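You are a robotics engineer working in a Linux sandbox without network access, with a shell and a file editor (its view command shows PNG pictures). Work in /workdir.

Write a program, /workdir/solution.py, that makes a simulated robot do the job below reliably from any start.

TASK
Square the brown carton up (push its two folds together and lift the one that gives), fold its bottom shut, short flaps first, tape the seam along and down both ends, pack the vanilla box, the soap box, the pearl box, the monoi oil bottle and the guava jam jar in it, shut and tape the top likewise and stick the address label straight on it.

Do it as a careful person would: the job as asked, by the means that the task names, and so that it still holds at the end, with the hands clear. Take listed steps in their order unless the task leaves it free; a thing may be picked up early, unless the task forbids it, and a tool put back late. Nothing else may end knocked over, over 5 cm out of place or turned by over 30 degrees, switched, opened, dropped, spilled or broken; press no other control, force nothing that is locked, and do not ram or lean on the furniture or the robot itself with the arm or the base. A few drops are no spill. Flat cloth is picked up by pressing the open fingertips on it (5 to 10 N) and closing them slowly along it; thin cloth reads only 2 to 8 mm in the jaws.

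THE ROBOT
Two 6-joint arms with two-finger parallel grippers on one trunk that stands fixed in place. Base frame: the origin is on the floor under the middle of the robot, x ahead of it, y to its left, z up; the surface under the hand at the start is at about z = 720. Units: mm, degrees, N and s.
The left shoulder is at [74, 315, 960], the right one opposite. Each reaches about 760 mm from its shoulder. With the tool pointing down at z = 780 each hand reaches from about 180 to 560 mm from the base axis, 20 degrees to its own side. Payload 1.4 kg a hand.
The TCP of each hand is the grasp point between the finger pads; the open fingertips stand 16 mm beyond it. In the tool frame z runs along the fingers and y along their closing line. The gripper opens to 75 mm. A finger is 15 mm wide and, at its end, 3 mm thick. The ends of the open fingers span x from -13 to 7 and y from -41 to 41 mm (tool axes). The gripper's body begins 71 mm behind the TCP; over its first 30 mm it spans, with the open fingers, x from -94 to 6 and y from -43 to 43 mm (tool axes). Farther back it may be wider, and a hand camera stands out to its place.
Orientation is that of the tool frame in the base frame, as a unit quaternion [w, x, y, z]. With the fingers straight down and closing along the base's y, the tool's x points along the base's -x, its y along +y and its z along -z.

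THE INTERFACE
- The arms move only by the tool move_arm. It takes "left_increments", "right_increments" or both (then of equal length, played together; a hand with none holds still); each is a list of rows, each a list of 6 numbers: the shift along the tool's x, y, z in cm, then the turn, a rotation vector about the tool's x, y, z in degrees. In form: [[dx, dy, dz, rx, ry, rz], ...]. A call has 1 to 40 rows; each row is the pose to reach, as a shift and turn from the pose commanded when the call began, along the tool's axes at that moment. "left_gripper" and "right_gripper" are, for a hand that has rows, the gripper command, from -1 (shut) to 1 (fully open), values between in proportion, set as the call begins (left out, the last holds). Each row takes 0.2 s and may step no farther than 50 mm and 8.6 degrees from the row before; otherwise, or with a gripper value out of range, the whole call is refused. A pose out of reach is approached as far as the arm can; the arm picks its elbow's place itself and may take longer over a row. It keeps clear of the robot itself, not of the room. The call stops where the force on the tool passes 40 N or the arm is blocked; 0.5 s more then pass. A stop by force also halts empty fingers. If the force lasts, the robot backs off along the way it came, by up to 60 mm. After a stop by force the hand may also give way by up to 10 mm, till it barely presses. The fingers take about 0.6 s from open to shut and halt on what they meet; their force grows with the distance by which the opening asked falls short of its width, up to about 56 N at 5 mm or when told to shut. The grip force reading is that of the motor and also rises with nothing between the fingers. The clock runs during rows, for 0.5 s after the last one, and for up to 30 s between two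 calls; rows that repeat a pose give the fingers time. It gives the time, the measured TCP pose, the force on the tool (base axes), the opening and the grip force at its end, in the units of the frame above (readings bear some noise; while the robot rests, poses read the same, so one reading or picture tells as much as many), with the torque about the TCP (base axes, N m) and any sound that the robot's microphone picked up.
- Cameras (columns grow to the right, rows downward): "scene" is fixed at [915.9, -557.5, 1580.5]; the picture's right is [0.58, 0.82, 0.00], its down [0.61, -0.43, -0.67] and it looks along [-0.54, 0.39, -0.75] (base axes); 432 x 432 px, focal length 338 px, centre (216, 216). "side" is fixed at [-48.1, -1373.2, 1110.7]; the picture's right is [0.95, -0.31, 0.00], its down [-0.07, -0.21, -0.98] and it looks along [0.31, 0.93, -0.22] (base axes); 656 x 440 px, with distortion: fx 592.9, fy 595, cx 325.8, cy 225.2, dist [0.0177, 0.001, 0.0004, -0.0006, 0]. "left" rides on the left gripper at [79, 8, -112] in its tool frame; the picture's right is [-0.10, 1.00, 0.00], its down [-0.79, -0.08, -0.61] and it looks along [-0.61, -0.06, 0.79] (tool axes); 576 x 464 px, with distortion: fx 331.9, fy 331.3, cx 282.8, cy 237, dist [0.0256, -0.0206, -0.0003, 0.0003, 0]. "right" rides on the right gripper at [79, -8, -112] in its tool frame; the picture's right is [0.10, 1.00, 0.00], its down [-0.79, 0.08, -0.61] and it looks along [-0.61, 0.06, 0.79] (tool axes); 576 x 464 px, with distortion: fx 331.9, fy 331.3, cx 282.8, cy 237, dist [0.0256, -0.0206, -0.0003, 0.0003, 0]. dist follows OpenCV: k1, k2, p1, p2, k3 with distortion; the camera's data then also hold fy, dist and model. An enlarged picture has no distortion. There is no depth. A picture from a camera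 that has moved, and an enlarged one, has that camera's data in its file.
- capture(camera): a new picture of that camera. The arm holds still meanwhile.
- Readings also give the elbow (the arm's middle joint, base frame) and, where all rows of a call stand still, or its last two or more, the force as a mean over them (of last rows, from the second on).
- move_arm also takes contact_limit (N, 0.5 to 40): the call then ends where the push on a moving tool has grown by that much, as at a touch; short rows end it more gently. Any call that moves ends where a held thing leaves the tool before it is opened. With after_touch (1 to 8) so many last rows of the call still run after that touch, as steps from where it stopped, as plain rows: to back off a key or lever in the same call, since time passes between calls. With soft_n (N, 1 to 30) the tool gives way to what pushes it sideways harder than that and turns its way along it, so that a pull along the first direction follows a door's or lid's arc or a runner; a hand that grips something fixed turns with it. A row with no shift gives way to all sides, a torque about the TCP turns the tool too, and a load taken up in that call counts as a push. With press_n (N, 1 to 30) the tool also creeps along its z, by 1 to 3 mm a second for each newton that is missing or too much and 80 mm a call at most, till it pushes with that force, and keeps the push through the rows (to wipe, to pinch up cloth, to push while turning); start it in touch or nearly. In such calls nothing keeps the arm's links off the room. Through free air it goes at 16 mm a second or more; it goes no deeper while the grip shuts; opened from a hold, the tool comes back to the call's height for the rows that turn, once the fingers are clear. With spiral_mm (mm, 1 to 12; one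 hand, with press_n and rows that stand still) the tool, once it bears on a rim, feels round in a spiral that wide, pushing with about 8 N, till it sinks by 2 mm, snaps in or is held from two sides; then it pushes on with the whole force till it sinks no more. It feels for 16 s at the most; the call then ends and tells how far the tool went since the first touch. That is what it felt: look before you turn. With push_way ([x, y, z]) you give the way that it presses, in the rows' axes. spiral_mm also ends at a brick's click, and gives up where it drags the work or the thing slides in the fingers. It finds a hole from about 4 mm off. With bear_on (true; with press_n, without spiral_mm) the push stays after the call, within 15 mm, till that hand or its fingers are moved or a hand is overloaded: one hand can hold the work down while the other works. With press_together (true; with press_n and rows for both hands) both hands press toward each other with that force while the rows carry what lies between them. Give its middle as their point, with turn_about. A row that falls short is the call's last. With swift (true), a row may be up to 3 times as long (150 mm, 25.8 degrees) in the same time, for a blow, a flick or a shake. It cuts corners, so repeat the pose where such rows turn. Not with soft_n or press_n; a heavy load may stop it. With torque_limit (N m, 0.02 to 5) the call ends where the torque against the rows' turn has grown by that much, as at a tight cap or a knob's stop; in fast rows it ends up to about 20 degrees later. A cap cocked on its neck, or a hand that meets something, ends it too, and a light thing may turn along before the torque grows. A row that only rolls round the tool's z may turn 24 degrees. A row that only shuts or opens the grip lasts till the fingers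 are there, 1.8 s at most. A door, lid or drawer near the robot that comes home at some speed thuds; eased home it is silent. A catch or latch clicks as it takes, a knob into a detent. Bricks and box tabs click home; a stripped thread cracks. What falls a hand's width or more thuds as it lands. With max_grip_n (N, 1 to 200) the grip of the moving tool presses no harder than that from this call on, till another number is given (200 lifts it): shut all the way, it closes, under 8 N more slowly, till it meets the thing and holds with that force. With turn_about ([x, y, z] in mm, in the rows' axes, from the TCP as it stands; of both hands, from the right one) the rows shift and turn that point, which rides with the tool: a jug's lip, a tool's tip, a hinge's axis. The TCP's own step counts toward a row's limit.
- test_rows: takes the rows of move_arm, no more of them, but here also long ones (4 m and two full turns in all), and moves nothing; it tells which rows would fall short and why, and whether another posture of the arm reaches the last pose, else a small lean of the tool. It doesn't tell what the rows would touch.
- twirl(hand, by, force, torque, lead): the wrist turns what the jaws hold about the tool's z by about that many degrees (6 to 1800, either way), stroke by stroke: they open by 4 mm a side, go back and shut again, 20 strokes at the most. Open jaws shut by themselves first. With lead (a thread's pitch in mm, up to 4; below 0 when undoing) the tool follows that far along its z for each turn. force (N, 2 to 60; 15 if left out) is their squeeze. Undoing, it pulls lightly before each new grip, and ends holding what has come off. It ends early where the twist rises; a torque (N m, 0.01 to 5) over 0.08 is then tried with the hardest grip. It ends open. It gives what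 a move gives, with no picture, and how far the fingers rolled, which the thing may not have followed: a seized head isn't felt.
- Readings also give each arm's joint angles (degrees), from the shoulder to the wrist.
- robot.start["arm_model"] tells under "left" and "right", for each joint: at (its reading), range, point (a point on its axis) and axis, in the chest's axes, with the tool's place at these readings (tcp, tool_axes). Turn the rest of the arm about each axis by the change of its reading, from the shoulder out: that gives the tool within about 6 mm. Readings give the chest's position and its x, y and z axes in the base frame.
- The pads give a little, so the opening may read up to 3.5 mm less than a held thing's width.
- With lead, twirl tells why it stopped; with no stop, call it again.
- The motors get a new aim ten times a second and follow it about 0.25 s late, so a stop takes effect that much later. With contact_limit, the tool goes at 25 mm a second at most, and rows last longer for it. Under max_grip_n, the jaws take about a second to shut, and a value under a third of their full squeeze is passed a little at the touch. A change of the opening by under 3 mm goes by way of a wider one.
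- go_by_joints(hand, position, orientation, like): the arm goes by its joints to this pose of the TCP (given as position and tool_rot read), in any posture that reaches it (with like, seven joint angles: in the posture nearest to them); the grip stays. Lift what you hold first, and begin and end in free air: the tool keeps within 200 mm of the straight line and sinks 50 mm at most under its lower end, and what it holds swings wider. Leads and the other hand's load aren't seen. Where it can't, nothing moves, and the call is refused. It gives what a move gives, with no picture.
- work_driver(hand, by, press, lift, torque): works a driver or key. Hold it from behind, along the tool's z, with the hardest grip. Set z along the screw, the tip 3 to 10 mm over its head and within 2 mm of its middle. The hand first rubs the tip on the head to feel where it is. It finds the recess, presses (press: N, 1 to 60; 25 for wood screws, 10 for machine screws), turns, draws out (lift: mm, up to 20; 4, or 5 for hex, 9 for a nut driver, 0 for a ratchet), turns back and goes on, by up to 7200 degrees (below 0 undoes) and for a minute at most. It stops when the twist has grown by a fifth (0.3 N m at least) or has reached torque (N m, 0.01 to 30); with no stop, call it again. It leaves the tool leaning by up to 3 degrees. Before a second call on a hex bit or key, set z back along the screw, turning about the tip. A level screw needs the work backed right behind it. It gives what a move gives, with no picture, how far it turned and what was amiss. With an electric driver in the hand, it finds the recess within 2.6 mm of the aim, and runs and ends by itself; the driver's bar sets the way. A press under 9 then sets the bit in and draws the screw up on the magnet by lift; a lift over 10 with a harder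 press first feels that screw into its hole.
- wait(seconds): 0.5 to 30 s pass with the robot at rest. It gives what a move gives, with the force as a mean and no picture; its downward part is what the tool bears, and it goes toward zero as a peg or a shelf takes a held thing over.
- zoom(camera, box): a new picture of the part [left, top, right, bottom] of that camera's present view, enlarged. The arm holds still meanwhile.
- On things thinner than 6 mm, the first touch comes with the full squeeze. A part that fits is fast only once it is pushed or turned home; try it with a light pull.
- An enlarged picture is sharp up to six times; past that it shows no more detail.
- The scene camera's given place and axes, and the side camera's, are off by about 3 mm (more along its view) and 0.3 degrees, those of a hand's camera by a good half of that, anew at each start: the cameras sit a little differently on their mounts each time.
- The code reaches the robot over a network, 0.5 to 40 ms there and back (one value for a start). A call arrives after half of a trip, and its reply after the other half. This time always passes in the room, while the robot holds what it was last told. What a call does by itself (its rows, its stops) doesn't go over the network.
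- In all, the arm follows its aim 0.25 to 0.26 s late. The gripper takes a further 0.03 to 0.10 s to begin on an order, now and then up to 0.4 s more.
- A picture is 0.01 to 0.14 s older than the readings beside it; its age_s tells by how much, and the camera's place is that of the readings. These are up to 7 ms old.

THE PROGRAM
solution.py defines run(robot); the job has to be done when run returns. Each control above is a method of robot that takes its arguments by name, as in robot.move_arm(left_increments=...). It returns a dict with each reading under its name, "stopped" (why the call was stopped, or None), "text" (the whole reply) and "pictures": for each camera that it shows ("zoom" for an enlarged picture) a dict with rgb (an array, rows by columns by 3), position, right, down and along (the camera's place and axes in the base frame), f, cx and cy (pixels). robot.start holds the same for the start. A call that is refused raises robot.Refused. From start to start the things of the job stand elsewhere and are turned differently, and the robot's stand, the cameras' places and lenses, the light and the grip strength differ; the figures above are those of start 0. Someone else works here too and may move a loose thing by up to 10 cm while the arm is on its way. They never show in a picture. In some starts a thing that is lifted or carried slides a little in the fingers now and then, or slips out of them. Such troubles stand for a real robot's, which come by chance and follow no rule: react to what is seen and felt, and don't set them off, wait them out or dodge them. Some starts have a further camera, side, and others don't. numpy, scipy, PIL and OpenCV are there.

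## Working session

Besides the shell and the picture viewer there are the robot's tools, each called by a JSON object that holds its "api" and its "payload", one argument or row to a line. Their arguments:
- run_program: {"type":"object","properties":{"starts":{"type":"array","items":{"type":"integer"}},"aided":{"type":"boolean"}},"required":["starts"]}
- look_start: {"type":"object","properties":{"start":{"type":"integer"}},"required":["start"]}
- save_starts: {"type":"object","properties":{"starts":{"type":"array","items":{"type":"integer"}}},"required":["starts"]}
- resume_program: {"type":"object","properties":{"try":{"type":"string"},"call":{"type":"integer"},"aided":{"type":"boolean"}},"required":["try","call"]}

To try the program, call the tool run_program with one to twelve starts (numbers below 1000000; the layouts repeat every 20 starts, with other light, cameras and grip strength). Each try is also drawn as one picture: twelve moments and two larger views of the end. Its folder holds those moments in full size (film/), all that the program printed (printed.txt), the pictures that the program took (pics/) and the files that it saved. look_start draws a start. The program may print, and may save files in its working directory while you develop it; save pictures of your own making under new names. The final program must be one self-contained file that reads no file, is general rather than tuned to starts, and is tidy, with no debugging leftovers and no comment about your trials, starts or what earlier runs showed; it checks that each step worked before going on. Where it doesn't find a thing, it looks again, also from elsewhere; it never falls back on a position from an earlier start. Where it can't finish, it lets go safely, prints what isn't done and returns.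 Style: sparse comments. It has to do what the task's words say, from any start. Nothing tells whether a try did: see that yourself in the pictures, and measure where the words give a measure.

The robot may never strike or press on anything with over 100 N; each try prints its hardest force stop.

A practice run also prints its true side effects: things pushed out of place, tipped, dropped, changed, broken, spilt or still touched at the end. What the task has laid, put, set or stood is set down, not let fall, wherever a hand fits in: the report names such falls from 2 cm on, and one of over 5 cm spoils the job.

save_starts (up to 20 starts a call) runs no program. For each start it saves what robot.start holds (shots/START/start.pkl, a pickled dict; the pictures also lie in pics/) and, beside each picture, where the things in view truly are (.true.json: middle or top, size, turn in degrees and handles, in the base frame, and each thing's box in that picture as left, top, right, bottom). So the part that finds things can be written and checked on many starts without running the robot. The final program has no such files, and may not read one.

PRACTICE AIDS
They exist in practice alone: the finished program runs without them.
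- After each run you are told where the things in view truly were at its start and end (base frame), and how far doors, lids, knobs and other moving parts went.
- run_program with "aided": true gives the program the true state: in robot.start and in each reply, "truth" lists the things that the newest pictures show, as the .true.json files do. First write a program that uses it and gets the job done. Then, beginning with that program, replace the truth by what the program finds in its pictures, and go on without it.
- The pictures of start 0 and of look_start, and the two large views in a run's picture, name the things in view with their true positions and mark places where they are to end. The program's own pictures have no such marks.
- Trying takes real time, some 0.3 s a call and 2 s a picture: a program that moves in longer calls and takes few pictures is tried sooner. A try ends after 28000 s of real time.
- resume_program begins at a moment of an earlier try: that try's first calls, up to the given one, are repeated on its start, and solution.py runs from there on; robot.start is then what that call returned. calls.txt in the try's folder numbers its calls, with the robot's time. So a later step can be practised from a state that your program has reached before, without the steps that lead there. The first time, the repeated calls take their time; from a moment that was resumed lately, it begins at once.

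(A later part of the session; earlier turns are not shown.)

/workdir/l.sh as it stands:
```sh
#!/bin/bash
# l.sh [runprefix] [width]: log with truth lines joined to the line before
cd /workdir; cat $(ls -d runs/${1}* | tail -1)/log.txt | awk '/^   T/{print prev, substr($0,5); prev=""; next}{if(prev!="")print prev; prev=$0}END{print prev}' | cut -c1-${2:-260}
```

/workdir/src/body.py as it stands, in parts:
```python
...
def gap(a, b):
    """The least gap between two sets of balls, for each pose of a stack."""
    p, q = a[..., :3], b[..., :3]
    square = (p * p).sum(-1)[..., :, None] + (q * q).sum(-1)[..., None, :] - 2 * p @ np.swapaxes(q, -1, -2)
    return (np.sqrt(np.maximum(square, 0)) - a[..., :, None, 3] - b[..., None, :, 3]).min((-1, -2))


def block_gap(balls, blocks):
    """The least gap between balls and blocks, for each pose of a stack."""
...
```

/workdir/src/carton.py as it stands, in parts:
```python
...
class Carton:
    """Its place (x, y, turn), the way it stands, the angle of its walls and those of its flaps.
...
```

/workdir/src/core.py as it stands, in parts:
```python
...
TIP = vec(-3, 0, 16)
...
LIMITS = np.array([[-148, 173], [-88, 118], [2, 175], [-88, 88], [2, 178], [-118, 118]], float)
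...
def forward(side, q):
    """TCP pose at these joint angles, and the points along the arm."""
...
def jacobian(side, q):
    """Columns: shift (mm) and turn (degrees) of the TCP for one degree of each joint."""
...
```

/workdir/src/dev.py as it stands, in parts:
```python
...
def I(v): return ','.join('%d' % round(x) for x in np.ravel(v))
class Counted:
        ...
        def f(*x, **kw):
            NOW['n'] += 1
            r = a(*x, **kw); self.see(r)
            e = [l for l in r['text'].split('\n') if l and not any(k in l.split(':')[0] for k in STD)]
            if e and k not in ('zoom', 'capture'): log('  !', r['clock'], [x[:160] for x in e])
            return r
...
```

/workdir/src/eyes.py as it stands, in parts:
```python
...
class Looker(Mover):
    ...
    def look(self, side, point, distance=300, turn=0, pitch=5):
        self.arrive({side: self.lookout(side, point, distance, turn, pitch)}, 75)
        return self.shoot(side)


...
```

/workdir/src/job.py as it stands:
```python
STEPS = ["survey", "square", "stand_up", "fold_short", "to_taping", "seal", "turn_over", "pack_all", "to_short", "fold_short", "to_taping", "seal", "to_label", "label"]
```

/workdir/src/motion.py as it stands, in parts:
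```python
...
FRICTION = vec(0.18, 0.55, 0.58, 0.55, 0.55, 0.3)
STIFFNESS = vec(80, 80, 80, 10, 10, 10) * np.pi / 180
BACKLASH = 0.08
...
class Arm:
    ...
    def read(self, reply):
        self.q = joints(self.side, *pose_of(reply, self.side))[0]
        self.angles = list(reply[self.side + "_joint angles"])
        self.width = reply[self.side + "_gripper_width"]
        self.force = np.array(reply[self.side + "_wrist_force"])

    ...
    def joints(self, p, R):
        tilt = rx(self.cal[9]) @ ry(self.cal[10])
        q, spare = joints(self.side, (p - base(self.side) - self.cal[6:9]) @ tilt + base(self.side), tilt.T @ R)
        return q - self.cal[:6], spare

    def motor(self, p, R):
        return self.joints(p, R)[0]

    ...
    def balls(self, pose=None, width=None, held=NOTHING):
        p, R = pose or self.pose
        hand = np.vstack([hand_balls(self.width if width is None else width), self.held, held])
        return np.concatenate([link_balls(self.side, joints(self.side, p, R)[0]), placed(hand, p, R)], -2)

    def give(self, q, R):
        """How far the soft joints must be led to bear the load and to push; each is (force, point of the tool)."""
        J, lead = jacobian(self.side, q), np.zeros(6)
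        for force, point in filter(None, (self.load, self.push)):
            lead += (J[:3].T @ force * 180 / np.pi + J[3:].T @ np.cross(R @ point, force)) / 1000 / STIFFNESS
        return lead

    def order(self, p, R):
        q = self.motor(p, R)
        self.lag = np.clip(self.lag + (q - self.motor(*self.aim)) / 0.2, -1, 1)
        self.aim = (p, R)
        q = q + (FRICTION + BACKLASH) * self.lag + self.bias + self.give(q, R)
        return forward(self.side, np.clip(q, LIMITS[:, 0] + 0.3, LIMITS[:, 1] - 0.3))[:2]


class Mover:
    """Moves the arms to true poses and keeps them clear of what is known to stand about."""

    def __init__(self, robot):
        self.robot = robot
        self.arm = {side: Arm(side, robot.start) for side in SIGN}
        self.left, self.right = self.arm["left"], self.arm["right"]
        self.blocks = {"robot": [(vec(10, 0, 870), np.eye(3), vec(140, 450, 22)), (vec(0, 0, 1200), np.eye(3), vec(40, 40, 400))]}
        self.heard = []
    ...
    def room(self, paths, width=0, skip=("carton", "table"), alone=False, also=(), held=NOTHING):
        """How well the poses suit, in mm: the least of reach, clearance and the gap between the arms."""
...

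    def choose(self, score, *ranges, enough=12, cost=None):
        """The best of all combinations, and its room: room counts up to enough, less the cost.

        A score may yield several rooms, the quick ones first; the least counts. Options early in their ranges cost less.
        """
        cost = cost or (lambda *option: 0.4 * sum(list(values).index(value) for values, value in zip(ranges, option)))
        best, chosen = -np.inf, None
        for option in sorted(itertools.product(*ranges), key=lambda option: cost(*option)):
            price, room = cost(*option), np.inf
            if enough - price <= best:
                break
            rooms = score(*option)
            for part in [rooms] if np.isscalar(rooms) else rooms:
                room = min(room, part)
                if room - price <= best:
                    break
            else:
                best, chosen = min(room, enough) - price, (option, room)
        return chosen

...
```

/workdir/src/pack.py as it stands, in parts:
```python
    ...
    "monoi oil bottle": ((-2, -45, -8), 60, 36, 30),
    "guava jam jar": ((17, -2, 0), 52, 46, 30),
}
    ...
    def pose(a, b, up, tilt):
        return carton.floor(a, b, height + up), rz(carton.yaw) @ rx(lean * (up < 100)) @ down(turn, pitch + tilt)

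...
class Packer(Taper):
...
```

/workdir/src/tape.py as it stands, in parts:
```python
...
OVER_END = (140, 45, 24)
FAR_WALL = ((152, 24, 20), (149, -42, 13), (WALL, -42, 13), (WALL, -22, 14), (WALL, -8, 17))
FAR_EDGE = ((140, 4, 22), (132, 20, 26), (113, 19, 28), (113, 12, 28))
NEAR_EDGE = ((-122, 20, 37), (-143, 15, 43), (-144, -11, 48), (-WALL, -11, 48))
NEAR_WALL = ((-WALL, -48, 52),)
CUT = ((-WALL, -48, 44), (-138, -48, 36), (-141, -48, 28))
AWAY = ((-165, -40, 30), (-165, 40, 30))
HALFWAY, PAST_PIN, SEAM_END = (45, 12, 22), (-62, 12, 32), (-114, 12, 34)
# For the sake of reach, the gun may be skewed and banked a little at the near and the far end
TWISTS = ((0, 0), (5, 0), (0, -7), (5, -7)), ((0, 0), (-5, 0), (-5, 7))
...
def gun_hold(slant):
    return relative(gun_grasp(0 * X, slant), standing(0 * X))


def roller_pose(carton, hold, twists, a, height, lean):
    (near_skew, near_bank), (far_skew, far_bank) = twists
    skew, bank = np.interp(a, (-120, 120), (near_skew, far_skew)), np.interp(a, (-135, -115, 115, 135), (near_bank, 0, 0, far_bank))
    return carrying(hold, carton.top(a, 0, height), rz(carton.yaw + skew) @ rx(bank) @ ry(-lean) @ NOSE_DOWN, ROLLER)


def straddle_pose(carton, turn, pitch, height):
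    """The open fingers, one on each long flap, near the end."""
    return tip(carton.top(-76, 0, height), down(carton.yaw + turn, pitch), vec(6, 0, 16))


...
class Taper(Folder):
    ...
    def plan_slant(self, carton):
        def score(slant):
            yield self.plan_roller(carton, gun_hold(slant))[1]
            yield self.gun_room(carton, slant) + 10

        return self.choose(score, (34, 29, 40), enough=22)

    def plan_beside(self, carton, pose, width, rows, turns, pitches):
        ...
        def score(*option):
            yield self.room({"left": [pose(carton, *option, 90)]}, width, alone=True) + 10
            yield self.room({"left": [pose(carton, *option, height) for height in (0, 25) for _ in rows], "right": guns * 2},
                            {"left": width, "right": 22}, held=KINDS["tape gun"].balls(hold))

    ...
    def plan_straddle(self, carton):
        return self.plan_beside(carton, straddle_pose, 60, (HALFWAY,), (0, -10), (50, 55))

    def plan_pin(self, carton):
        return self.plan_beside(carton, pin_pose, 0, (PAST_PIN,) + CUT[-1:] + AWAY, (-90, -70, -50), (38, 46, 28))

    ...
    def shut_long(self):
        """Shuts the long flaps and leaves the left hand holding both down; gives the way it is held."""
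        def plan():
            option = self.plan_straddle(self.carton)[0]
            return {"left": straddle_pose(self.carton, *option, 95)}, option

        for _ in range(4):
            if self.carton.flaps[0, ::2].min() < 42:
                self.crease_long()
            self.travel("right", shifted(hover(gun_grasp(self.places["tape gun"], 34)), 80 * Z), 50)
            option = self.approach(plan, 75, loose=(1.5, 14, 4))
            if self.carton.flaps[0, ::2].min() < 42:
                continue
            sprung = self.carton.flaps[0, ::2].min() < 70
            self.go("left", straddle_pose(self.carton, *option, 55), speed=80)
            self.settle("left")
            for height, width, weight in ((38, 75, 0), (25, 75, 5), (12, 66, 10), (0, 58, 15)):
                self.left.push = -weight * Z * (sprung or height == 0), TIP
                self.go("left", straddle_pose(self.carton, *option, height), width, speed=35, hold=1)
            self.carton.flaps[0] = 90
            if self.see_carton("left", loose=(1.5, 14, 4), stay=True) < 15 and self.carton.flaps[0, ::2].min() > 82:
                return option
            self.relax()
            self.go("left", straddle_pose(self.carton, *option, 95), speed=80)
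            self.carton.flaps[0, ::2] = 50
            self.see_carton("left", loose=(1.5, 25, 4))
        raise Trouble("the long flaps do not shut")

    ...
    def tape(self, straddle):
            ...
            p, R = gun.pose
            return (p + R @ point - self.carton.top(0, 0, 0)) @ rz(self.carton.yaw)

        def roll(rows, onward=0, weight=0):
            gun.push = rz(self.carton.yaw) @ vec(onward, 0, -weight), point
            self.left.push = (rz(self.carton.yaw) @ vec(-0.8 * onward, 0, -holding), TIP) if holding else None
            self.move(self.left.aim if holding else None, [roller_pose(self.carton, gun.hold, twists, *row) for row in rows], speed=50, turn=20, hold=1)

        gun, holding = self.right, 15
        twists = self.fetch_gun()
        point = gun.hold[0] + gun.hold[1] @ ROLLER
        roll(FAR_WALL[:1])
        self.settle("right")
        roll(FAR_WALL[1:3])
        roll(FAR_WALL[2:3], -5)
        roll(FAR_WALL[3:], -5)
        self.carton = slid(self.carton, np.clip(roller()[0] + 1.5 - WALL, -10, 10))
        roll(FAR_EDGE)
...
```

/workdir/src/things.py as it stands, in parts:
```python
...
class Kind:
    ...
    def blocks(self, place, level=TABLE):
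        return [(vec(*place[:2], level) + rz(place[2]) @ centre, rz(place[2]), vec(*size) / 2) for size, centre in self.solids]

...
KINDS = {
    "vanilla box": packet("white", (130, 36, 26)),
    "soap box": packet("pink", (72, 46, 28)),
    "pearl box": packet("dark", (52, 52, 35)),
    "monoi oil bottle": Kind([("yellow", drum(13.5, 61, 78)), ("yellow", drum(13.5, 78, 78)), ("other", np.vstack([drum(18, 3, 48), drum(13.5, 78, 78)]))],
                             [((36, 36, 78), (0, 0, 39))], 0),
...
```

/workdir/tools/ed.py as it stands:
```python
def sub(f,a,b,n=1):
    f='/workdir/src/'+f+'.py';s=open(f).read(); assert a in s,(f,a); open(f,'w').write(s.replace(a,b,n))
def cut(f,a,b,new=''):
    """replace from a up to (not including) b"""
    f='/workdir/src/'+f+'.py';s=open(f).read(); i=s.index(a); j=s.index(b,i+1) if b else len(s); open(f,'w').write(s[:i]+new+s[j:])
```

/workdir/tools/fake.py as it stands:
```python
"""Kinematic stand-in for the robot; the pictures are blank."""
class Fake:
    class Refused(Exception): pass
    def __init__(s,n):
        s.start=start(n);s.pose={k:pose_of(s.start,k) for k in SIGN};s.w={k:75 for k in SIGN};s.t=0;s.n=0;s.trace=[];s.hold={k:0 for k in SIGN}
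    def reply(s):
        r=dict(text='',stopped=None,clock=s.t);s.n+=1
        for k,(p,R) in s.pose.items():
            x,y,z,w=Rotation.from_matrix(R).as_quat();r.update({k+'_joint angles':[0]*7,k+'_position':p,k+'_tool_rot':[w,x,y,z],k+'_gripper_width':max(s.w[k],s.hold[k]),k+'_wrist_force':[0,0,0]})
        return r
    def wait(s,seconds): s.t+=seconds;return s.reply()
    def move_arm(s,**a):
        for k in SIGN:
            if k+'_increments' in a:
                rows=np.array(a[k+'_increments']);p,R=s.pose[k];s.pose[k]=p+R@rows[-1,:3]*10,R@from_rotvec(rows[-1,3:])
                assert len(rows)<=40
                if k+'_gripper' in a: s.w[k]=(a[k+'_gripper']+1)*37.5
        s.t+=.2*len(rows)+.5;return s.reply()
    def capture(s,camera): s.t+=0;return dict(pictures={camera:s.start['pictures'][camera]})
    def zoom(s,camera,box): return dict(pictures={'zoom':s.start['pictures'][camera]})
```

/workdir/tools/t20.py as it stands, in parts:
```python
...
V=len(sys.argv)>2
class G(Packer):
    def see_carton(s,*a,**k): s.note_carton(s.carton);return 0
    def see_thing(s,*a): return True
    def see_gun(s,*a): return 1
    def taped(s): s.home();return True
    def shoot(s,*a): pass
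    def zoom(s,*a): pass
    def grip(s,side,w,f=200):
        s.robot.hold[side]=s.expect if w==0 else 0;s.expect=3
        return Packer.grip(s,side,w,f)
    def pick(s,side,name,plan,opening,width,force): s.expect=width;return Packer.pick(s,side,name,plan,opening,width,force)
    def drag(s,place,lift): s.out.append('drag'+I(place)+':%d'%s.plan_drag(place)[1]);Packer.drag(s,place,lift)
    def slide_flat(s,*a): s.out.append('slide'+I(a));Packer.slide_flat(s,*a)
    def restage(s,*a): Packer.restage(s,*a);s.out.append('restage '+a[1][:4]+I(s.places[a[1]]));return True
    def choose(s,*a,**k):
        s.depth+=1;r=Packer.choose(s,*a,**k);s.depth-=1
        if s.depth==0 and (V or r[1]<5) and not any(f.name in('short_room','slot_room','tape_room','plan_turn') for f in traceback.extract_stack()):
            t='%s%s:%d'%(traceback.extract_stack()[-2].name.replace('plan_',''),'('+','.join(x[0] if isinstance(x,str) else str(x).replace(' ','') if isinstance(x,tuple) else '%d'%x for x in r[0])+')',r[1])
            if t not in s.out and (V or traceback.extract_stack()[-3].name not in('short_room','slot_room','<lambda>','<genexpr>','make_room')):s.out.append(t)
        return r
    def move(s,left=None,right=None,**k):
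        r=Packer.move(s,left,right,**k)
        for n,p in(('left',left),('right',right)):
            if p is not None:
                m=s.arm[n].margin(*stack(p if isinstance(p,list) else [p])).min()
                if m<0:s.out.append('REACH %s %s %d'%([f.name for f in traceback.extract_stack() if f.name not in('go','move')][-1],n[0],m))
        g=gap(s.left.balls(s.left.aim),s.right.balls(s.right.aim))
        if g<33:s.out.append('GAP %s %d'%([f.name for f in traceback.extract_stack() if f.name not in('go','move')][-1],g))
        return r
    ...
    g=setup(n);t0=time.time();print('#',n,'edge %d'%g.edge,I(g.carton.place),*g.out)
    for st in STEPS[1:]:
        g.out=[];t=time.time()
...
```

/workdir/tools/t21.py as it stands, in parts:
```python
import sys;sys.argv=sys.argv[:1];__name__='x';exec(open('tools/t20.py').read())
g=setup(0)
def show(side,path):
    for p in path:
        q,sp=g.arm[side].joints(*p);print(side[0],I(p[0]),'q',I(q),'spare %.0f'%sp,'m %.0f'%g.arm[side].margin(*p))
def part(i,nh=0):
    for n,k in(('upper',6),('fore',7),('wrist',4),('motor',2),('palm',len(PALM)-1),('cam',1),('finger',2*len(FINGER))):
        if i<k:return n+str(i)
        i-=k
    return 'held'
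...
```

{"api": "resume_program", "payload": {
  "try": "050_start0",
  "call": 169,
  "aided": true
}}

```text
start 0: the program ran to its end; ended at 879 s after 349 calls; force stops 0; side effects: none; picture: runs/057_start0/film.png
truly, at the start (base frame, mm): brown carton middle [405.0, 35.0, 722.0], turned -90.0 degrees; vanilla box middle [488.0, -574.0, 733.0], turned 179.0 degrees; brown carton inside top [355.0, 35.0, 808.0], turned -90.0 degrees; soap box middle [349.0, 301.0, 734.0], turned -39.0 degrees; pearl box middle [313.0, 402.0, 737.0], turned 36.0 degrees; monoi oil bottle middle [242.0, 315.0, 759.0], turned 64.0 degrees; guava jam jar middle [444.0, 419.0, 753.0], turned -56.0 degrees; address label middle [565.0, 295.0, 795.0], turned -90.0 degrees; brown carton back bottom flap middle [306.0, -135.0, 732.0], turned to 0.0 degrees (shut 90.0, open 0.0); brown carton front bottom flap middle [306.0, 35.0, 722.0], turned to 0.0 degrees (shut 90.0, open 0.0); brown carton right bottom flap middle [310.0, -170.0, 725.0], turned to -0.0 degrees (shut 90.0, open 0.0); brown carton left bottom flap middle [310.0, 70.0, 729.0], turned to 0.0 degrees (shut 90.0, open 0.0); brown carton back wall middle [405.0, -135.0, 732.0], turned to 178.0 degrees (shut 90.0, open 0.0); brown carton right wall middle [405.0, -170.0, 725.0], turned to 2.0 degrees (shut 90.0, open 0.0); brown carton left wall middle [405.0, 70.0, 729.0], turned to 2.0 degrees (shut 90.0, open 0.0); brown carton back top flap middle [504.0, -135.0, 732.0], turned to 0.0 degrees (shut 90.0, open 0.0)
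truly, at the end (base frame, mm): brown carton middle [400.0, -31.0, 777.0], turned 17.0 degrees; vanilla box middle [483.0, -143.0, 740.0], turned -164.0 degrees; soap box middle [359.0, -176.0, 741.0], turned -164.0 degrees; pearl box middle [347.0, -107.0, 745.0], turned -74.0 degrees; monoi oil bottle middle [416.0, -72.0, 762.0], turned -156.0 degrees; address label middle [565.0, 295.0, 795.0], turned -90.0 degrees; brown carton left top flap middle [351.0, -135.0, 830.0], turned to 88.2 degrees (shut 90.0, open 0.0); brown carton front top flap middle [410.0, -64.0, 859.0], turned to 53.3 degrees (shut 90.0, open 0.0); brown carton back top flap middle [443.0, -163.0, 859.0], turned to 52.8 degrees (shut 90.0, open 0.0); brown carton left wall middle [310.0, -148.0, 777.0], turned to 89.0 degrees (shut 90.0, open 0.0); brown carton right top flap middle [502.0, -92.0, 831.0], turned to 88.2 degrees (shut 90.0, open 0.0); brown carton back wall middle [452.0, -196.0, 777.0], turned to 91.0 degrees (shut 90.0, open 0.0); blue tape gun middle [425.0, -366.0, 749.0], turned 10.0 degrees; brown carton front bottom flap middle [413.0, -72.0, 722.0], turned to 90.0 degrees (shut 90.0, open 0.0); brown carton back bottom flap middle [440.0, -155.0, 722.0], turned to 90.0 degrees (shut 90.0, open 0.0); brown carton right wall middle [543.0, -79.0, 777.0], turned to 89.0 degrees (shut 90.0, open 0.0)
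truly, parts that move: brown carton back bottom flap turns from 90 (shut) to 0 (open) degrees: 0 at the start, 0 to 90.3 on the way, 90 at the end; brown carton front bottom flap turns from 90 (shut) to 0 (open) degrees: 0 at the start, 0 to 90.3 on the way, 90 at the end; brown carton right bottom flap turns from 90 (shut) to 0 (open) degrees: -0 at the start, -0 to 91 on the way, 89.7 at the end; brown carton left bottom flap turns from 90 (shut) to 0 (open) degrees: 0 at the start, 0 to 91.2 on the way, 89.7 at the end; brown carton back wall turns from 90 (shut) to 0 (open) degrees: 178 at the start, 91 to 178 on the way, 91 at the end; brown carton right wall turns from 90 (shut) to 0 (open) degrees: 2 at the start, 2 to 89 on the way, 89 at the end; brown carton left wall turns from 90 (shut) to 0 (open) degrees: 2 at the start, 2 to 89 on the way, 89 at the end; brown carton back top flap turns from 90 (shut) to 0 (open) degrees: 0 at the start, 0 to 89.5 on the way, 52.8 at the end
al
    self.tape(self.shut_long())
              ~~~~~~~~~~~~~~^^
  File "solution.py", line 1897, in shut_long
    raise Trouble("the long flaps do not shut")
sol.Trouble: the long flaps do not shut
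```

```bash
cd /workdir; ./l.sh 057 150 | grep -v 'fit_carton\|settle\|plan_roller' | sed -n '/find monoi/,$p' | grep -v '/travel l e[^ ]* F[^ ]* w[0-9]* $\|/travel r e[^ ]* F[^ ]* w[0-9]* $' | cut -d' ' -f1,3- | sed 's/pack_all.//; s/seal.shut_long/sl/' | head -130
```

```text
 find monoi oil bottle [241.3 316.6  55.5] 0.67 v[78]
m325 pack/take_good/pick l e-2,1,-1 F0,0,2 w60 
m327 pack/take_good/pick l e0,-1,-1 F-1,2,2 w60 
 grip left 34.1
m329 pack/take_good/pick l e2,-1,2 F0,1,-2 w34 mono=246,316,803,64,1
m330 pack/take_good/pick l e1,-1,1 F0,0,-2 w34 mono=244,316,862,64,1
 choose /pack/stow/approach/plan/plan_slot ['0', '12'] 9
m331 l/pack/stow/approach/arrive/travel l e1,-4,3 F-4,3,-3 w34 mono=425,84,989,-22,14
 SAW v80 upright [410.   97.4 -31.6] w88 2,0,0,2 90,90,90,90 off 2 
m334 pack/stow l e1,-3,3 F-2,0,-1 w34 
m337 pack/stow l e-6,4,-1 F-2,1,1 w34 mono=383,68,789,-22,8
m340 pack/stow/lower l e-2,1,-3 F-1,0,0 w34 mono=387,65,766,-23,8
m342 pack/stow l e2,-1,-3 F3,-2,0 w43 mono=386,62,763,-23,0
 choose pack/plan_pack ['10', '0'] 19
 choose pack/take_good/plan_pick ['17'] 41
m343 /pack/take_good/pick/arrive/travel l e-1,0,0 F-1,0,0 w70 coco=790,370,748,180,0
 find guava jam jar [444.3 421.6  17.4] 0.63 v[81]
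m345 pack/take_good/pick l e0,0,1 F0,0,1 w70 
m346 pack/take_good/pick l e0,1,1 F2,0,0 w70 
 grip left 38.5
m349 pack/take_good/pick l e-1,0,-4 F1,0,-1 w69 
 choose pack/plan_pack ['10', '0'] 19
 choose pack/take_good/plan_pick ['18'] 42
 find guava jam jar [442.7 422.1  17.6] 0.62 v[82]
m352 pack/take_good/pick l e-2,1,2 F0,0,0 w69 
m355 pack/take_good/pick l e-1,1,-1 F-2,-1,2 w69 
 grip left 40.4
m357 pack/take_good/pick l e-2,-1,-5 F0,-1,-3 w37 guav=444,421,787,-56,0
m358 pack/take_good/pick l e-2,-1,-7 F-1,-1,-3 w37 guav=444,421,845,-56,0
 choose /pack/stow/approach/plan/plan_slot ['0', '0'] 19
m359 l/pack/stow/approach/arrive/travel l e-2,-2,0 F0,0,-1 w37 guav=423,84,973,-106,0
 SAW v84 upright [407.5 100.  -31.6] w89 1,-2,-1,4 90,90,90,90 off 4 
m362 pack/stow l e-2,-2,-9 F3,-2,-1 w37 guav=420,86,964,-106,1
m365 pack/stow l e0,-1,3 F0,0,1 w37 guav=424,87,782,-106,1
m368 pack/stow/lower l e-2,0,3 F-1,1,4 w37 guav=422,88,760,-105,0
m370 pack/stow l e0,-2,3 F-3,1,-2 w54 guav=420,89,758,-105,5
== call 372 t640 cpu 12 23:14:54
== to_short
 choose to_short/bring ['398', '0', '90'] 28
 choose to_short/bring/step_toward ['1', '0', '0'] 18
 choose bring/drag/approach/plan/plan_drag ['left', '0', '180', '30', '0'] 18
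 SAW v87 upright [404.9 103.  148.6] w89 2,3,-1,-2 90,90,90,90 off 4 
m376 to_short/bring/drag l e-1,0,-5 F0,-1,-1 w50 
m379 to_short/bring/drag l e0,0,3 F0,0,1 w50 
 grip left 3.1
m381 to_short/bring/drag l e5,0,1 F-5,4,-4 w3 brow=316,-12,777,91,90 guav=400,-22,758,-163,5 mono=360,-8,763,-82,0 pear=374,-83,745,2,0 soap=444,
m382 to_short/bring/drag l e5,0,3 F1,2,0 w2 
m384 to_short/bring/drag l e1,0,7 F-7,3,-2 w50 
 SAW v89 upright [400.6  -2.7  91.4] w87 1,3,-1,-2 90,90,90,90 off 4 
== call 386 t657 cpu 1 23:15:15
== fold_short
 choose _to_flaps/approach/plan/plan_flaps ['0', '0', '0'] 28
 choose _to_flaps/approach/plan/plan_flaps ['0', '0', '0'] 26
 SAW v92 upright [402.8  -5.2  90.9] w88 2,0,-1,-2 90,90,90,90 off 3 
m392 fold_short/come_to_flaps l e-1,0,-2 F-3,0,0 w0 r e-2,0,1 F0,0,1 w0 
m394 fold_short/come_to_flaps l e2,0,1 F-1,0,0 w0 r e3,0,0 F2,0,0 w0 
m395 fold_short/press l e3,-4,5 F2,3,3 w0 r e1,2,2 F0,-3,2 w0 ltf=14 rtf=11
m396 fold_short/press l e3,-1,2 F1,3,3 w0 r e0,-3,-1 F1,-3,4 w0 ltf=39 rtf=35
m397 fold_short/press l e3,9,-3 F-1,4,5 w0 r e-1,-13,-8 F0,-4,4 w0 ltf=64 rtf=59
m398 fold_short/press l e4,8,-3 F1,1,5 w0 r e-3,-10,-9 F-1,1,3 w0 ltf=96 rtf=90
m399 fold_short/press l e3,4,1 F0,0,4 w0 r e-3,-5,-7 F0,1,5 w0 ltf=108 rtf=97
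m400 fold_short/press l e2,-1,4 F-1,-2,2 w0 rtf=141
m402 fold_short/press l e-2,1,-3 F2,-1,1 w0 ltf=110 rtf=111
m403 fold_short/press l e-8,7,-13 F1,-2,2 w0 r e-4,-5,-7 F0,1,2 w0 ltf=104 rtf=120
m404 fold_short/press r e3,-1,1 F-2,1,3 w0 ltf=140
m406 fold_short/press r e0,-2,-4 F1,1,0 w0 ltf=111
m407 fold_short l e1,0,0 F0,-1,-1 w0 r e3,0,-1 F0,-1,-1 w0 ltf=85 rtf=85
 SAW v95 upright [402.8  -6.3  91.2] w88 -1,84,-1,86 90,90,90,90 off 1 
== call 410 t705 cpu 5 23:16:31
== to_taping
 choose to_taping/bring ['423', '-110', '15'] 4
 choose to_taping/bring/step_toward ['1', '0', '0'] 52
 choose bring/drag/approach/plan/plan_drag ['right', '2', '0', '30', '0'] 106
 SAW v97 upright [402.2  -5.1  90.9] w88 0,84,1,84 90,90,90,90 off 1 
m415 to_taping/bring/drag r e-2,0,0 F0,0,0 w49 
m418 to_taping/bring/drag r e-2,-2,0 F-1,0,1 w49 
 grip right 2.9
m420 to_taping/bring/drag r e-1,-3,-4 F-2,-3,-2 w2 brow=396,-31,778,17,90 guav=411,-115,758,123,5 mono=413,-72,763,-156,0 pear=344,-106,745,-73,0
m421 to_taping/bring/drag r e-1,-3,-3 F0,-1,-1 w2 
m423 to_taping/bring/drag r e-1,-2,-2 F0,-2,-2 w50 
 SAW v99 upright [ 427.3 -113.    16.9] w88 1,84,-1,84 90,90,90,90 off 5 
== call 425 t753 cpu 26 23:17:40
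== seal
 choose _to_flaps/approach/plan/plan_flaps ['0', '0', '0'] 86
 choose _to_flaps/approach/plan/plan_flaps ['0', '0', '0'] 84
 SAW v102 upright [ 427.4 -113.8   17. ] w88 1,85,0,83 90,90,90,90 off 1 
m431 hut_long/crease_long/come_to_flaps l e0,1,2 F-1,2,0 w0 r e-1,0,-3 F3,-1,0 w0 
m434 hut_long/crease_long/come_to_flaps l e0,0,0 F-2,2,-2 w0 r e-1,-1,0 F3,0,0 w0 
m435 al/shut_long/crease_long/fold_long l e1,-4,2 F-3,7,-1 w0 r e-4,5,1 F4,-4,-1 w0 btf=6 ftf=10 guav=412,-115,757,121,0
m436 al/shut_long/crease_long/fold_long l e0,-2,3 F-3,7,1 w0 r e-4,5,1 F1,-5,0 w0 brow=399,-31,778,17,90 ftf=13
m437 al/shut_long/crease_long/fold_long l e-1,2,2 F-4,7,2 w0 r e-4,5,1 F2,-5,0 w0 ftf=21 mono=416,-72,763,-156,0
m438 al/shut_long/crease_long/fold_long l e-2,6,-1 F-2,8,4 w0 r e-4,5,1 F0,-4,-1 w0 ftf=32 ltf=87 guav=413,-115,756,118,0 pear=347,-107,745,-74,0
m439 al/shut_long/crease_long/fold_long l e-1,2,-1 F-2,6,5 w0 r e-3,4,1 F1,-2,-1 w0 ftf=50
m440 al/shut_long/crease_long/fold_long l e-1,0,-1 F-2,4,6 w0 r e-3,3,1 F1,-3,-1 w0 ftf=68 ltf=89 rtf=88
m441 al/shut_long/crease_long/fold_long l e0,-4,2 F1,-1,6 w0 r e-2,1,1 F0,0,0 w0 btf=3 ftf=85
m442 sl/crease_long ftf=90 rtf=90
m443 al/shut_long/crease_long/fold_long l e-3,-3,-7 F0,0,15 w0 r e-4,5,2 F3,-5,1 w0 btf=15
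m444 al/shut_long/crease_long/fold_long l e-3,-3,-7 F0,0,14 w0 r e-4,4,1 F3,-6,3 w0 btf=24
m445 al/shut_long/crease_long/fold_long l e-3,-3,-7 F0,0,14 w0 r e-4,4,-1 F6,-5,2 w0 btf=35
m446 al/shut_long/crease_long/fold_long l e-3,-3,-7 F-1,2,14 w0 r e-4,2,-1 F4,-4,2 w0 btf=45
m447 al/shut_long/crease_long/fold_long l e-3,-2,-7 F-1,2,14 w0 r e-4,3,0 F2,-2,4 w0 btf=57
m448 al/shut_long/crease_long/fold_long l e-3,-2,-7 F0,0,12 w0 r e-4,3,-2 F2,-2,5 w0 btf=73
m449 al/shut_long/crease_long/fold_long l e-2,-1,-7 F0,0,14 w0 r e-4,3,-2 F2,1,4 w0 btf=88
m451 sl/crease_long l e0,-1,-2 F2,-2,1 w0 r e2,-1,3 F-4,0,-1 w0 btf=53 ftf=53 rtf=88
 choose ach/plan/plan_straddle/plan_beside ['-10', '50'] 23
 SAW v104 upright [ 426.7 -114.2   16.5] w89 53,87,53,92 90,90,90,90 off 6 
m456 sl l e0,1,3 F0,3,1 w74 
m459 sl l e0,1,1 F1,0,2 w74 
m460 sl l e-4,4,-6 F-1,-1,4 w75 btf=72 ftf=65
 ! 817.1 ["left hand out of reach, approached as far as the arm can: row 1 (row 1: the arm would meet the robot's body; short by 35.0 mm and 5.0 degr
m461 sl l e0,0,0 F1,0,6 w66 btf=74 ftf=68
 ! 817.8 ["left hand out of reach, approached as far as the arm can: row 1 (row 1: the arm would meet the robot's body; short by 33.0 mm and 5.0 degr
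m462 sl l e0,0,0 F0,1,6 w58 ftf=70
 SAW v106 upright [ 426.7 -114.1   16.7] w89 75,107,70,114 90,90,90,90 off 0 
m465 sl l e-2,4,-23 F-1,3,-1 w58 btf=53 ftf=53
 SAW v108 upright [ 426.5 -113.9   16.6] w89 53,111,53,93 90,90,90,90 off 0 
 choose ach/plan/plan_straddle/plan_beside ['-10', '50'] 23
 SAW v110 upright [ 426.8 -114.2   16.6] w89 52,87,53,111 90,90,90,90 off 0 
m473 sl l e-2,2,-3 F0,-4,1 w74 
m476 sl l e1,-1,3 F0,1,1 w74 
m477 sl l e-3,2,-5 F-1,1,5 w74 btf=69 ftf=65
 ! 837.1 ["left hand out of reach, approached as far as the arm can: row 1 (row 1: the arm would meet the robot's body; short by 32.0 mm and 5.0 degr
m478 sl l e0,0,0 F-1,0,5 w66 btf=73 ftf=69
 ! 837.9 ["left hand out of reach, approached as far as the arm can: row 1 (row 1: the arm would meet the robot's body; short by 34.0 mm and 5.0 degr
m479 sl l e0,0,0 F-1,2,5 w58 btf=75 ftf=71
 SAW v112 upright [ 426.7 -114.    16.8] w89 74,92,71,115 90,90,90,90 off 0 
m482 sl l e-3,3,-19 F-2,4,-2 w58 btf=53 ftf=53
 SAW v114 upright [ 426.6 -113.9   16.5] w89 53,88,53,93 90,90,90,90 off 1 
 choose ach/plan/plan_straddle/plan_beside ['-10', '50'] 23
 SAW v116 upright [ 426.4 -113.9   16.7] w89 53,90,53,91 90,90,90,90 off 0 
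```

```bash
cd /workdir && grep -m2 "meet the robot" runs/057_start0/log.txt; cat > /tmp/a.py <<'E'
exec(open('tools/t21.py').read())
c=Carton((426.7,-114.2,16.5),'upright',90.)
arm=g.left
for h,w in((55,0),(38,0),(25,5),(18,7),(12,10),(0,15)):
    arm.push=(-w*Z,TIP);P=straddle_pose(c,-10,50,h);O=arm.order(*P)
    for nm,Q in(('aim',P),('cmd',O)):
        B=arm.balls(Q,66);d=block_gap(B[:,None,:],g.blocks['robot'][:1]);d2=block_gap(B[:,None,:],g.blocks['robot'][1:]);i=d[6:].argmin()+6
        print(h,w,nm,I(Q[0]),'q',I(joints('left',*Q)[0]),'plate %.0f'%d[i],part(i),I(B[i]),'pole %.0f'%d2.min())
E
OMP_NUM_THREADS=1 python3 /tmp/a.py; grep -rh "robot's body" runs/*/log.txt runs/*/printed.txt | cut -c1-200 | sort | uniq | head -20
```

```text
  ! 817.1 ["left hand out of reach, approached as far as the arm can: row 1 (row 1: the arm would meet the robot's body; short by 35.0 mm and 5.0 degrees)"]
  ! 817.8 ["left hand out of reach, approached as far as the arm can: row 1 (row 1: the arm would meet the robot's body; short by 33.0 mm and 5.0 degrees)"]
55 0 aim 345,-137,905 q 67,46,63,52,137,66 plate 34 cam0 198,-154,918,21 pole 72
55 0 cmd 347,-142,904 q 68,47,63,51,138,66 plate 34 cam0 199,-159,916,21 pole 71
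38 0 aim 345,-137,888 q 67,47,66,49,137,66 plate 28 cam0 198,-154,901,21 pole 72
38 0 cmd 344,-136,881 q 68,48,67,48,138,66 plate 26 cam0 197,-153,893,21 pole 71
25 5 aim 345,-137,875 q 67,48,68,46,137,66 plate 27 cam0 198,-154,888,21 pole 72
25 5 cmd 332,-127,841 q 68,50,70,47,135,66 plate 15 cam0 186,-143,864,21 pole 70
18 7 aim 345,-137,868 q 67,48,69,45,137,66 plate 27 cam0 198,-154,881,21 pole 72
18 7 cmd 327,-122,824 q 68,51,71,46,134,66 plate 11 cam0 182,-138,851,21 pole 70
12 10 aim 345,-137,862 q 67,48,70,44,137,66 plate 27 cam0 198,-154,875,21 pole 72
12 10 cmd 319,-114,804 q 68,53,72,46,132,66 plate 6 cam0 175,-131,837,21 pole 70
0 15 aim 345,-137,850 q 67,49,71,41,137,66 plate 27 cam0 198,-154,863,21 pole 71
0 15 cmd 305,-100,770 q 68,55,75,46,129,66 plate 17 cam0 163,-117,812,21 pole 70
  ! 817.1 ["left hand out of reach, approached as far as the arm can: row 1 (row 1: the arm would meet the robot's body; short by 35.0 mm and 5.0 degrees)"]
  ! 817.8 ["left hand out of reach, approached as far as the arm can: row 1 (row 1: the arm would meet the robot's body; short by 33.0 mm and 5.0 degrees)"]
  ! 837.1 ["left hand out of reach, approached as far as the arm can: row 1 (row 1: the arm would meet the robot's body; short by 32.0 mm and 5.0 degrees)"]
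  ! 837.9 ["left hand out of reach, approached as far as the arm can: row 1 (row 1: the arm would meet the robot's body; short by 34.0 mm and 5.0 degrees)"]
  ! 856.3 ["left hand out of reach, approached as far as the arm can: row 1 (row 1: the arm would meet the robot's body; short by 31.0 mm and 5.0 degrees)"]
  ! 857.0 ["left hand out of reach, approached as far as the arm can: row 1 (row 1: the arm would meet the robot's body; short by 33.0 mm and 5.0 degrees)"]
  ! 873.8 ["left hand out of reach, approached as far as the arm can: row 1 (row 1: the arm would meet the robot's body; short by 34.0 mm and 5.0 degrees)"]
  ! 875.0 ["left hand out of reach, approached as far as the arm can: row 1 (row 1: the arm would meet the robot's body; short by 34.0 mm and 5.0 degrees)"]
```

View /workdir/runs/057_start0/film.png

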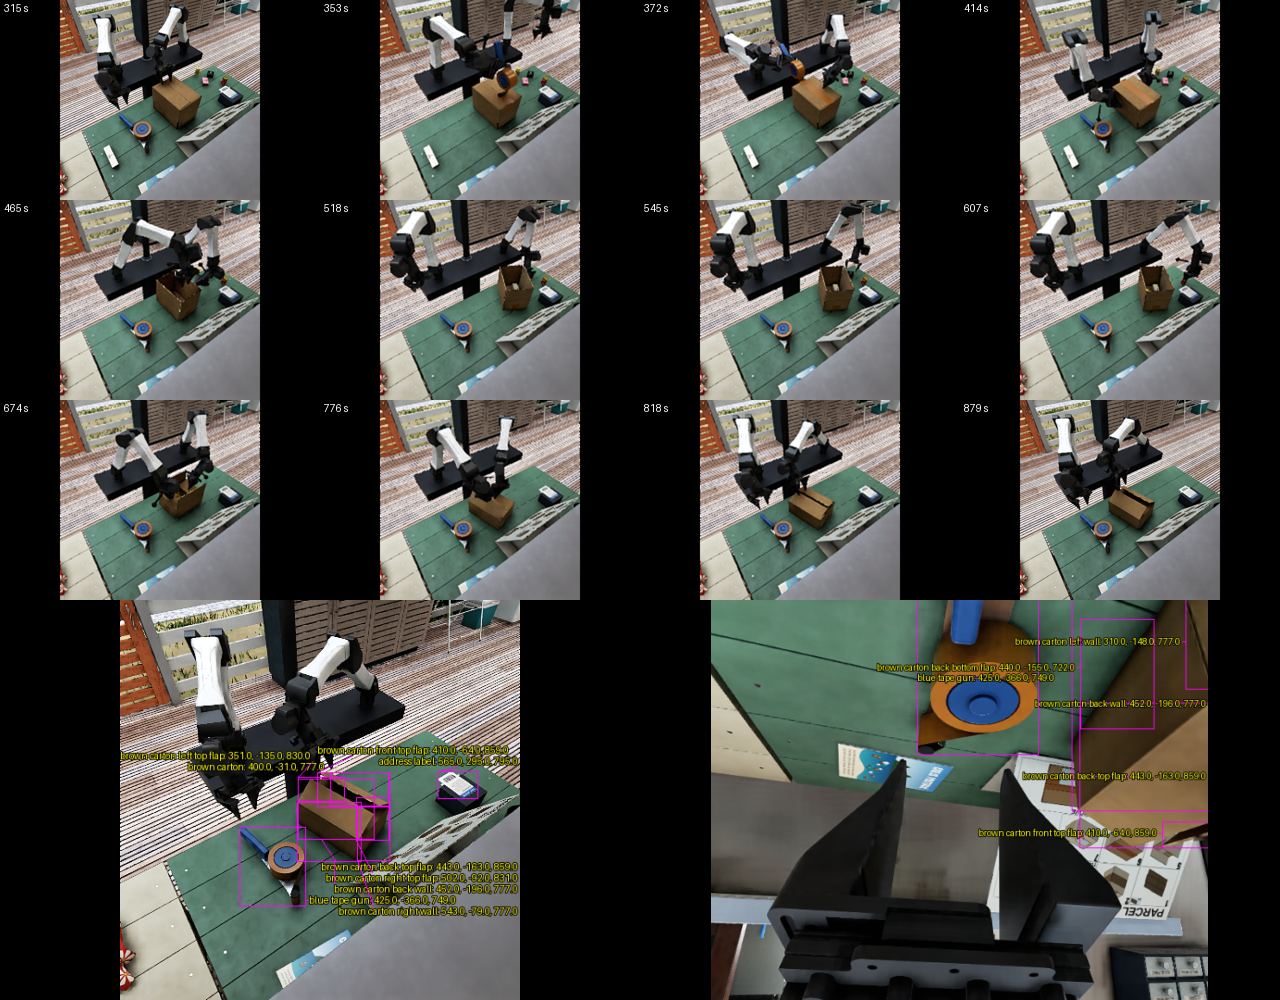

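```bash
cd /workdir && python3 - <<'E'
exec(open('tools/ed.py').read())
sub('pack','((17, -2, 0), 52, 46, 30)','((15, -2, 0), 57, 38, 30)')
cut('motion','    def give(','class Mover','''    def give(self, q, R, *loads):
        """How far the soft joints must be led to bear a load or to push; each is (force, point of the tool)."""
        J, lead = jacobian(self.side, q), np.zeros(6)
        for force, point in filter(None, loads):
            lead += (J[:3].T @ force * 180 / np.pi + J[3:].T @ np.cross(R @ point, force)) / 1000 / STIFFNESS
        return lead

    def order(self, p, R):
        q = self.motor(p, R)
        self.lag = np.clip(self.lag + (q - self.motor(*self.aim)) / 0.2, -1, 1)
        self.aim = (p, R)
        q = q + (FRICTION + BACKLASH) * self.lag + self.bias + self.give(q, R, self.load, self.push)
        return forward(self.side, np.clip(q, LIMITS[:, 0] + 0.3, LIMITS[:, 1] - 0.3))[:2]


''')
sub('motion','''    def choose(self''','''    def room_to_push(self, side, pose, push):
        """The robot refuses a command that comes near its body, and the command for a push lies well beyond the pose."""
        arm = self.arm[side]
        q = arm.motor(*pose)
        commands = forward(side, q + np.linspace(0, 1, 5)[:, None] * arm.give(q, pose[1], push))[:2]
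        return block_gap(arm.balls(commands, 0)[:, 6:], self.blocks["robot"]).min() - 14

    def choose(self''')
sub('tape','''            yield self.room({"left": [pose(carton, *option, 90)]}, width, alone=True) + 10
''','''            yield self.room({"left": [pose(carton, *option, 90)]}, width, alone=True) + 10
            yield 2 * self.room_to_push("left", pose(carton, *option, 0), (-HOLDING * Z, TIP))
''')
sub('tape','(0, -10), (50, 55))','(0, -10, -20, -30), (50, 55, 45))')
sub('tape','''# For the sake''','''HOLDING = 15
# For the sake''')
sub('tape','(0, 58, 15))','(0, 58, HOLDING))')
sub('tape','self.right, 15\n','self.right, HOLDING\n')
s=open('tools/t20.py').read()
s=s.replace("""        g=gap(s.left""","""        who=[f.name for f in traceback.extract_stack() if f.name not in('go','move')][-1]
        for n,p in(('left',left),('right',right)):
            if p is not None:
                d=block_gap(s.arm[n].balls(s.arm[n].told)[6:],s.blocks['robot'])
                if d<17:s.out.append('BODY %s %s %d'%(who,n[0],d))
        g=gap(s.left.balls(s.left.told),s.right.balls(s.right.told))
        if g<25:s.out.append('CGAP %s %d'%(who,g))
        g=gap(s.left""")
s=s.replace("for st in STEPS[1:]:","for st in STEPS[1:]:").replace("class G(Packer):","gapes=lambda *a:True\nclass G(Packer):\n    def look(s,*a): Packer.look(s,*a)")
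open('tools/t20.py','w').write(s)
E
cat > /tmp/a.py <<'E'
exec(open('tools/t21.py').read())
for x in(403,423,443,463):
  for y in(-80,-110,-140,-170):
    o=[]
    for w in(0,5,10,15,20,25):
        c=Carton((x,y,w),'upright',90.);c.flaps[:]=90
        o.append('%d/%d/%d'%(g.plan_slant(c)[1],g.plan_straddle(c)[1],g.plan_pin(c)[1]))
    print(x,y,*['%-12s'%a for a in o])
E
OMP_NUM_THREADS=1 python3 /tmp/a.py
```

```text
403 -80 -47/-19/-7   -11/-23/2    -5/-27/2     5/-29/3      8/-18/4      -11/-21/4   
403 -110 -46/-12/-8   -8/-19/2     4/-23/2      7/-27/4      8/-29/4      -45/-19/-43 
403 -140 -12/-8/2     0/-14/2      4/-21/2      2/-26/-1     -46/-28/-49  -58/-26/-61 
403 -170 -4/-3/2      0/-12/4      -4/-19/-9    -53/-24/-56  -64/-25/-66  -71/-24/-73 
423 -80 -13/-2/-46   -11/-3/2     0/-3/3       8/0/3        -42/12/4     -65/8/4     
423 -110 -11/6/2      -5/6/2       9/3/3        7/3/4        -44/1/4      -63/12/-7   
423 -140 -9/16/2      5/13/4       10/9/4       4/6/4        -45/5/-41    -63/7/-55   
423 -170 3/25/2       9/18/3       7/13/3       -12/10/-45   -58/9/-58    -69/-1/-68  
443 -80 -11/21/-8    -10/18/2     0/18/3       -44/26/3     -66/24/4     -89/22/4    
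443 -110 -11/25/2     0/21/2       0/24/3       -45/24/4     -68/31/4     -87/26/-2   
443 -140 -6/22/2      0/25/2       0/24/4       -49/31/4     -69/29/-4    -88/8/-50   
443 -170 -1/26/2      -4/29/3      -3/30/4      -53/22/-6    -72/15/-52   -90/-40/-64 
463 -80 -20/28/0     -22/26/3     -22/26/3     -69/24/4     -90/24/4     -113/22/4   
463 -110 -20/22/2     -20/26/3     -46/26/3     -69/23/4     -92/22/4     -112/16/0   
463 -140 -19/22/1     -20/26/3     -50/22/4     -73/31/4     -93/22/1     -112/-2/-47 
463 -170 -19/22/-6    -18/22/4     -57/27/4     -77/32/1     -96/7/-46    -114/-51/-60
```

```bash
cd /workdir && cat > /tmp/a.py <<'E'
exec(open('tools/t21.py').read())
g.blocks={k:v for k,v in g.blocks.items() if k=='robot'}
def ends(c,slant):
    hold=gun_hold(slant);balls=KINDS['tape gun'].balls(hold)
    E=(SEAM_END,) + NEAR_EDGE[1:3] + NEAR_WALL + CUT[-1:] + AWAY, (OVER_END,) + FAR_WALL[:2] + FAR_EDGE[:1]
    return [max(g.room({'right':[roller_pose(c,hold,(t,t),*at) for at in rows]},22,alone=True,held=balls) for t in tw) for rows,tw in zip(E,TWISTS)]
for st,x,sl in(('upright',428,34),('upright',455,34),('upright',455,22),('upright',470,28),('legs',455,34),('legs',455,22)):
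  print(st,x,sl)
  for y in(-80,-120,-160,-200,-240):
    o=[]
    for w in(-20,-15,-10,-5,0,5,10,15):
        c=Carton((x,y,w),st,90.);c.flaps[:]=90
        o.append('%d/%d'%tuple(ends(c,sl)))
    print(' ',y,*['%-8s'%a for a in o])
c=Carton((455,-160,-5),'upright',90.);c.flaps[:]=90;hold=gun_hold(28)
show('right',[roller_pose(c,hold,((5,-7),(-5,7)),*at) for at in (OVER_END,)+FAR_WALL+FAR_EDGE+NEAR_EDGE+NEAR_WALL+CUT+AWAY])
E
OMP_NUM_THREADS=1 python3 /tmp/a.py
```

```text
upright 428 34
  -80 -103/-44 -88/-2   -71/11   -51/25   -44/39   -41/34   0/37     20/7    
  -120 -93/0    -75/14   -55/27   -46/42   -42/46   1/50     18/27    19/2    
  -160 -77/17   -57/31   -44/46   -40/60   1/55     13/41    14/17    -6/-40  
  -200 -57/35   -51/51   -9/67    4/61     10/50    2/27     -47/5    -59/-61 
  -240 -73/55   -11/72   1/65     2/54     -40/31   -55/9    -65/-60  -73/-78 
upright 455 34
  -80 -93/-43  -78/-1   -61/12   -40/26   -8/21    -3/30    10/4     35/-55  
  -120 -83/0    -65/13   -44/28   -43/39   -8/37    7/24     28/-5    32/-60  
  -160 -67/16   -46/30   -45/45   -9/40    9/38     27/9     28/-44   5/-67   
  -200 -47/33   -45/48   -9/42    12/47    24/19    19/-4    -3/-56   -49/-77 
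  -240 -44/52   -7/46    9/51     20/24    10/1     -40/-50  -54/-70  -65/-90 
upright 455 22
  -80 -88/-62  -75/-48  -59/-3   -41/14   -8/28    2/27     28/8     37/-59  
  -120 -78/-46  -62/-1   -50/16   -47/37   -5/29    21/28    31/-8    21/-69  
  -160 -64/2    -56/20   -52/41   -9/32    17/36    26/5     10/-54   -45/-82 
  -200 -59/24   -54/45   -7/39    18/45    18/15    0/-44    -52/-72  -68/-97 
  -240 -54/50   1/43     16/50    15/19    -7/-41   -58/-67  -71/-91  -82/-113
upright 470 28
  -80 -85/-51  -71/-7   -55/6    -5/22    -3/16    5/20     27/-42   47/-76  
  -120 -75/-6   -58/8    -42/24   -41/25   -1/28    22/7     40/-55   35/-82  
  -160 -60/10   -48/26   -46/41   -6/37    22/22    34/-40   27/-66   0/-91   
  -200 -51/29   -48/46   -8/40    21/31    31/0     18/-55   -6/-80   -55/-104
  -240 -49/49   -7/43    17/35    25/6     11/-49   -42/-74  -58/-97  -71/-118
legs 455 34
  -80 -93/-43  -78/-1   -61/12   -8/7     21/14    40/0     48/-59   35/-88  
  -120 -83/0    -65/13   -41/23   20/22    38/17    41/-40   27/-69   -4/-97  
  -160 -67/16   -41/30   20/25    37/31    40/2     17/-55   -45/-82  -71/-103
  -200 -9/33    21/28    38/39    41/11    6/-46    -55/-72  -79/-93  -97/-113
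  -240 18/31    40/43    32/15    -3/-45   -64/-66  -87/-87  -102/-107 -113/-125
legs 455 22
  -80 -88/-62  -75/-48  -59/-3   -9/14    18/7     39/11    43/-48   25/-87  
  -120 -78/-46  -62/-1   -41/16   17/15    35/19    39/0     15/-69   -57/-99 
  -160 -64/2    -42/20   18/28    33/32    39/12    3/-55    -67/-84  -94/-112
  -200 -40/24   21/36    34/37    39/19    -40/-46  -77/-75  -101/-102 -116/-125
  -240 22/39    37/41    26/20    -53/-43  -86/-71  -106/-97 -119/-120 -129/-141
r 546,-182,1065 q -6,30,86,26,24,106 spare 98 m 12
r 571,-185,1047 q -6,38,76,32,23,105 spare 74 m 13
r 591,-189,983 q -7,49,69,36,22,103 spare 58 m 15
r 577,-188,983 q -7,46,75,34,22,103 spare 71 m 15
r 574,-188,1003 q -7,43,75,35,23,103 spare 72 m 15
r 564,-186,1016 q -6,39,80,31,23,104 spare 84 m 14
r 552,-183,1026 q -6,34,88,22,24,106 spare 103 m 12
r 532,-176,1039 q -5,27,95,17,25,106 spare 124 m 12
r 510,-155,1036 q -2,22,100,20,32,102 spare 137 m 16
r 510,-155,1029 q -2,22,101,18,32,102 spare 140 m 16
r 247,-137,1025 q -1,-33,149,31,29,85 spare 320 m 26
r 208,-123,1009 q 7,-49,158,29,38,90 spare 354 m 17
r 194,-124,973 q 7,-56,168,20,38,89 spare 401 m 7
r 202,-125,973 q 6,-51,167,18,37,88 spare 397 m 8
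r 192,-126,928 q 6,-49,179,1,37,87 spare 449 m -4
r 213,-124,944 q 6,-39,171,5,37,89 spare 412 m 4
r 234,-122,957 q 6,-31,163,12,37,91 spare 376 m 12
r 256,-121,967 q 6,-23,154,18,37,93 spare 341 m 21
r 225,-119,973 q 7,-35,159,22,38,95 spare 360 m 16
r 225,-119,1053 q 7,-39,142,43,38,95 spare 289 m 23
```

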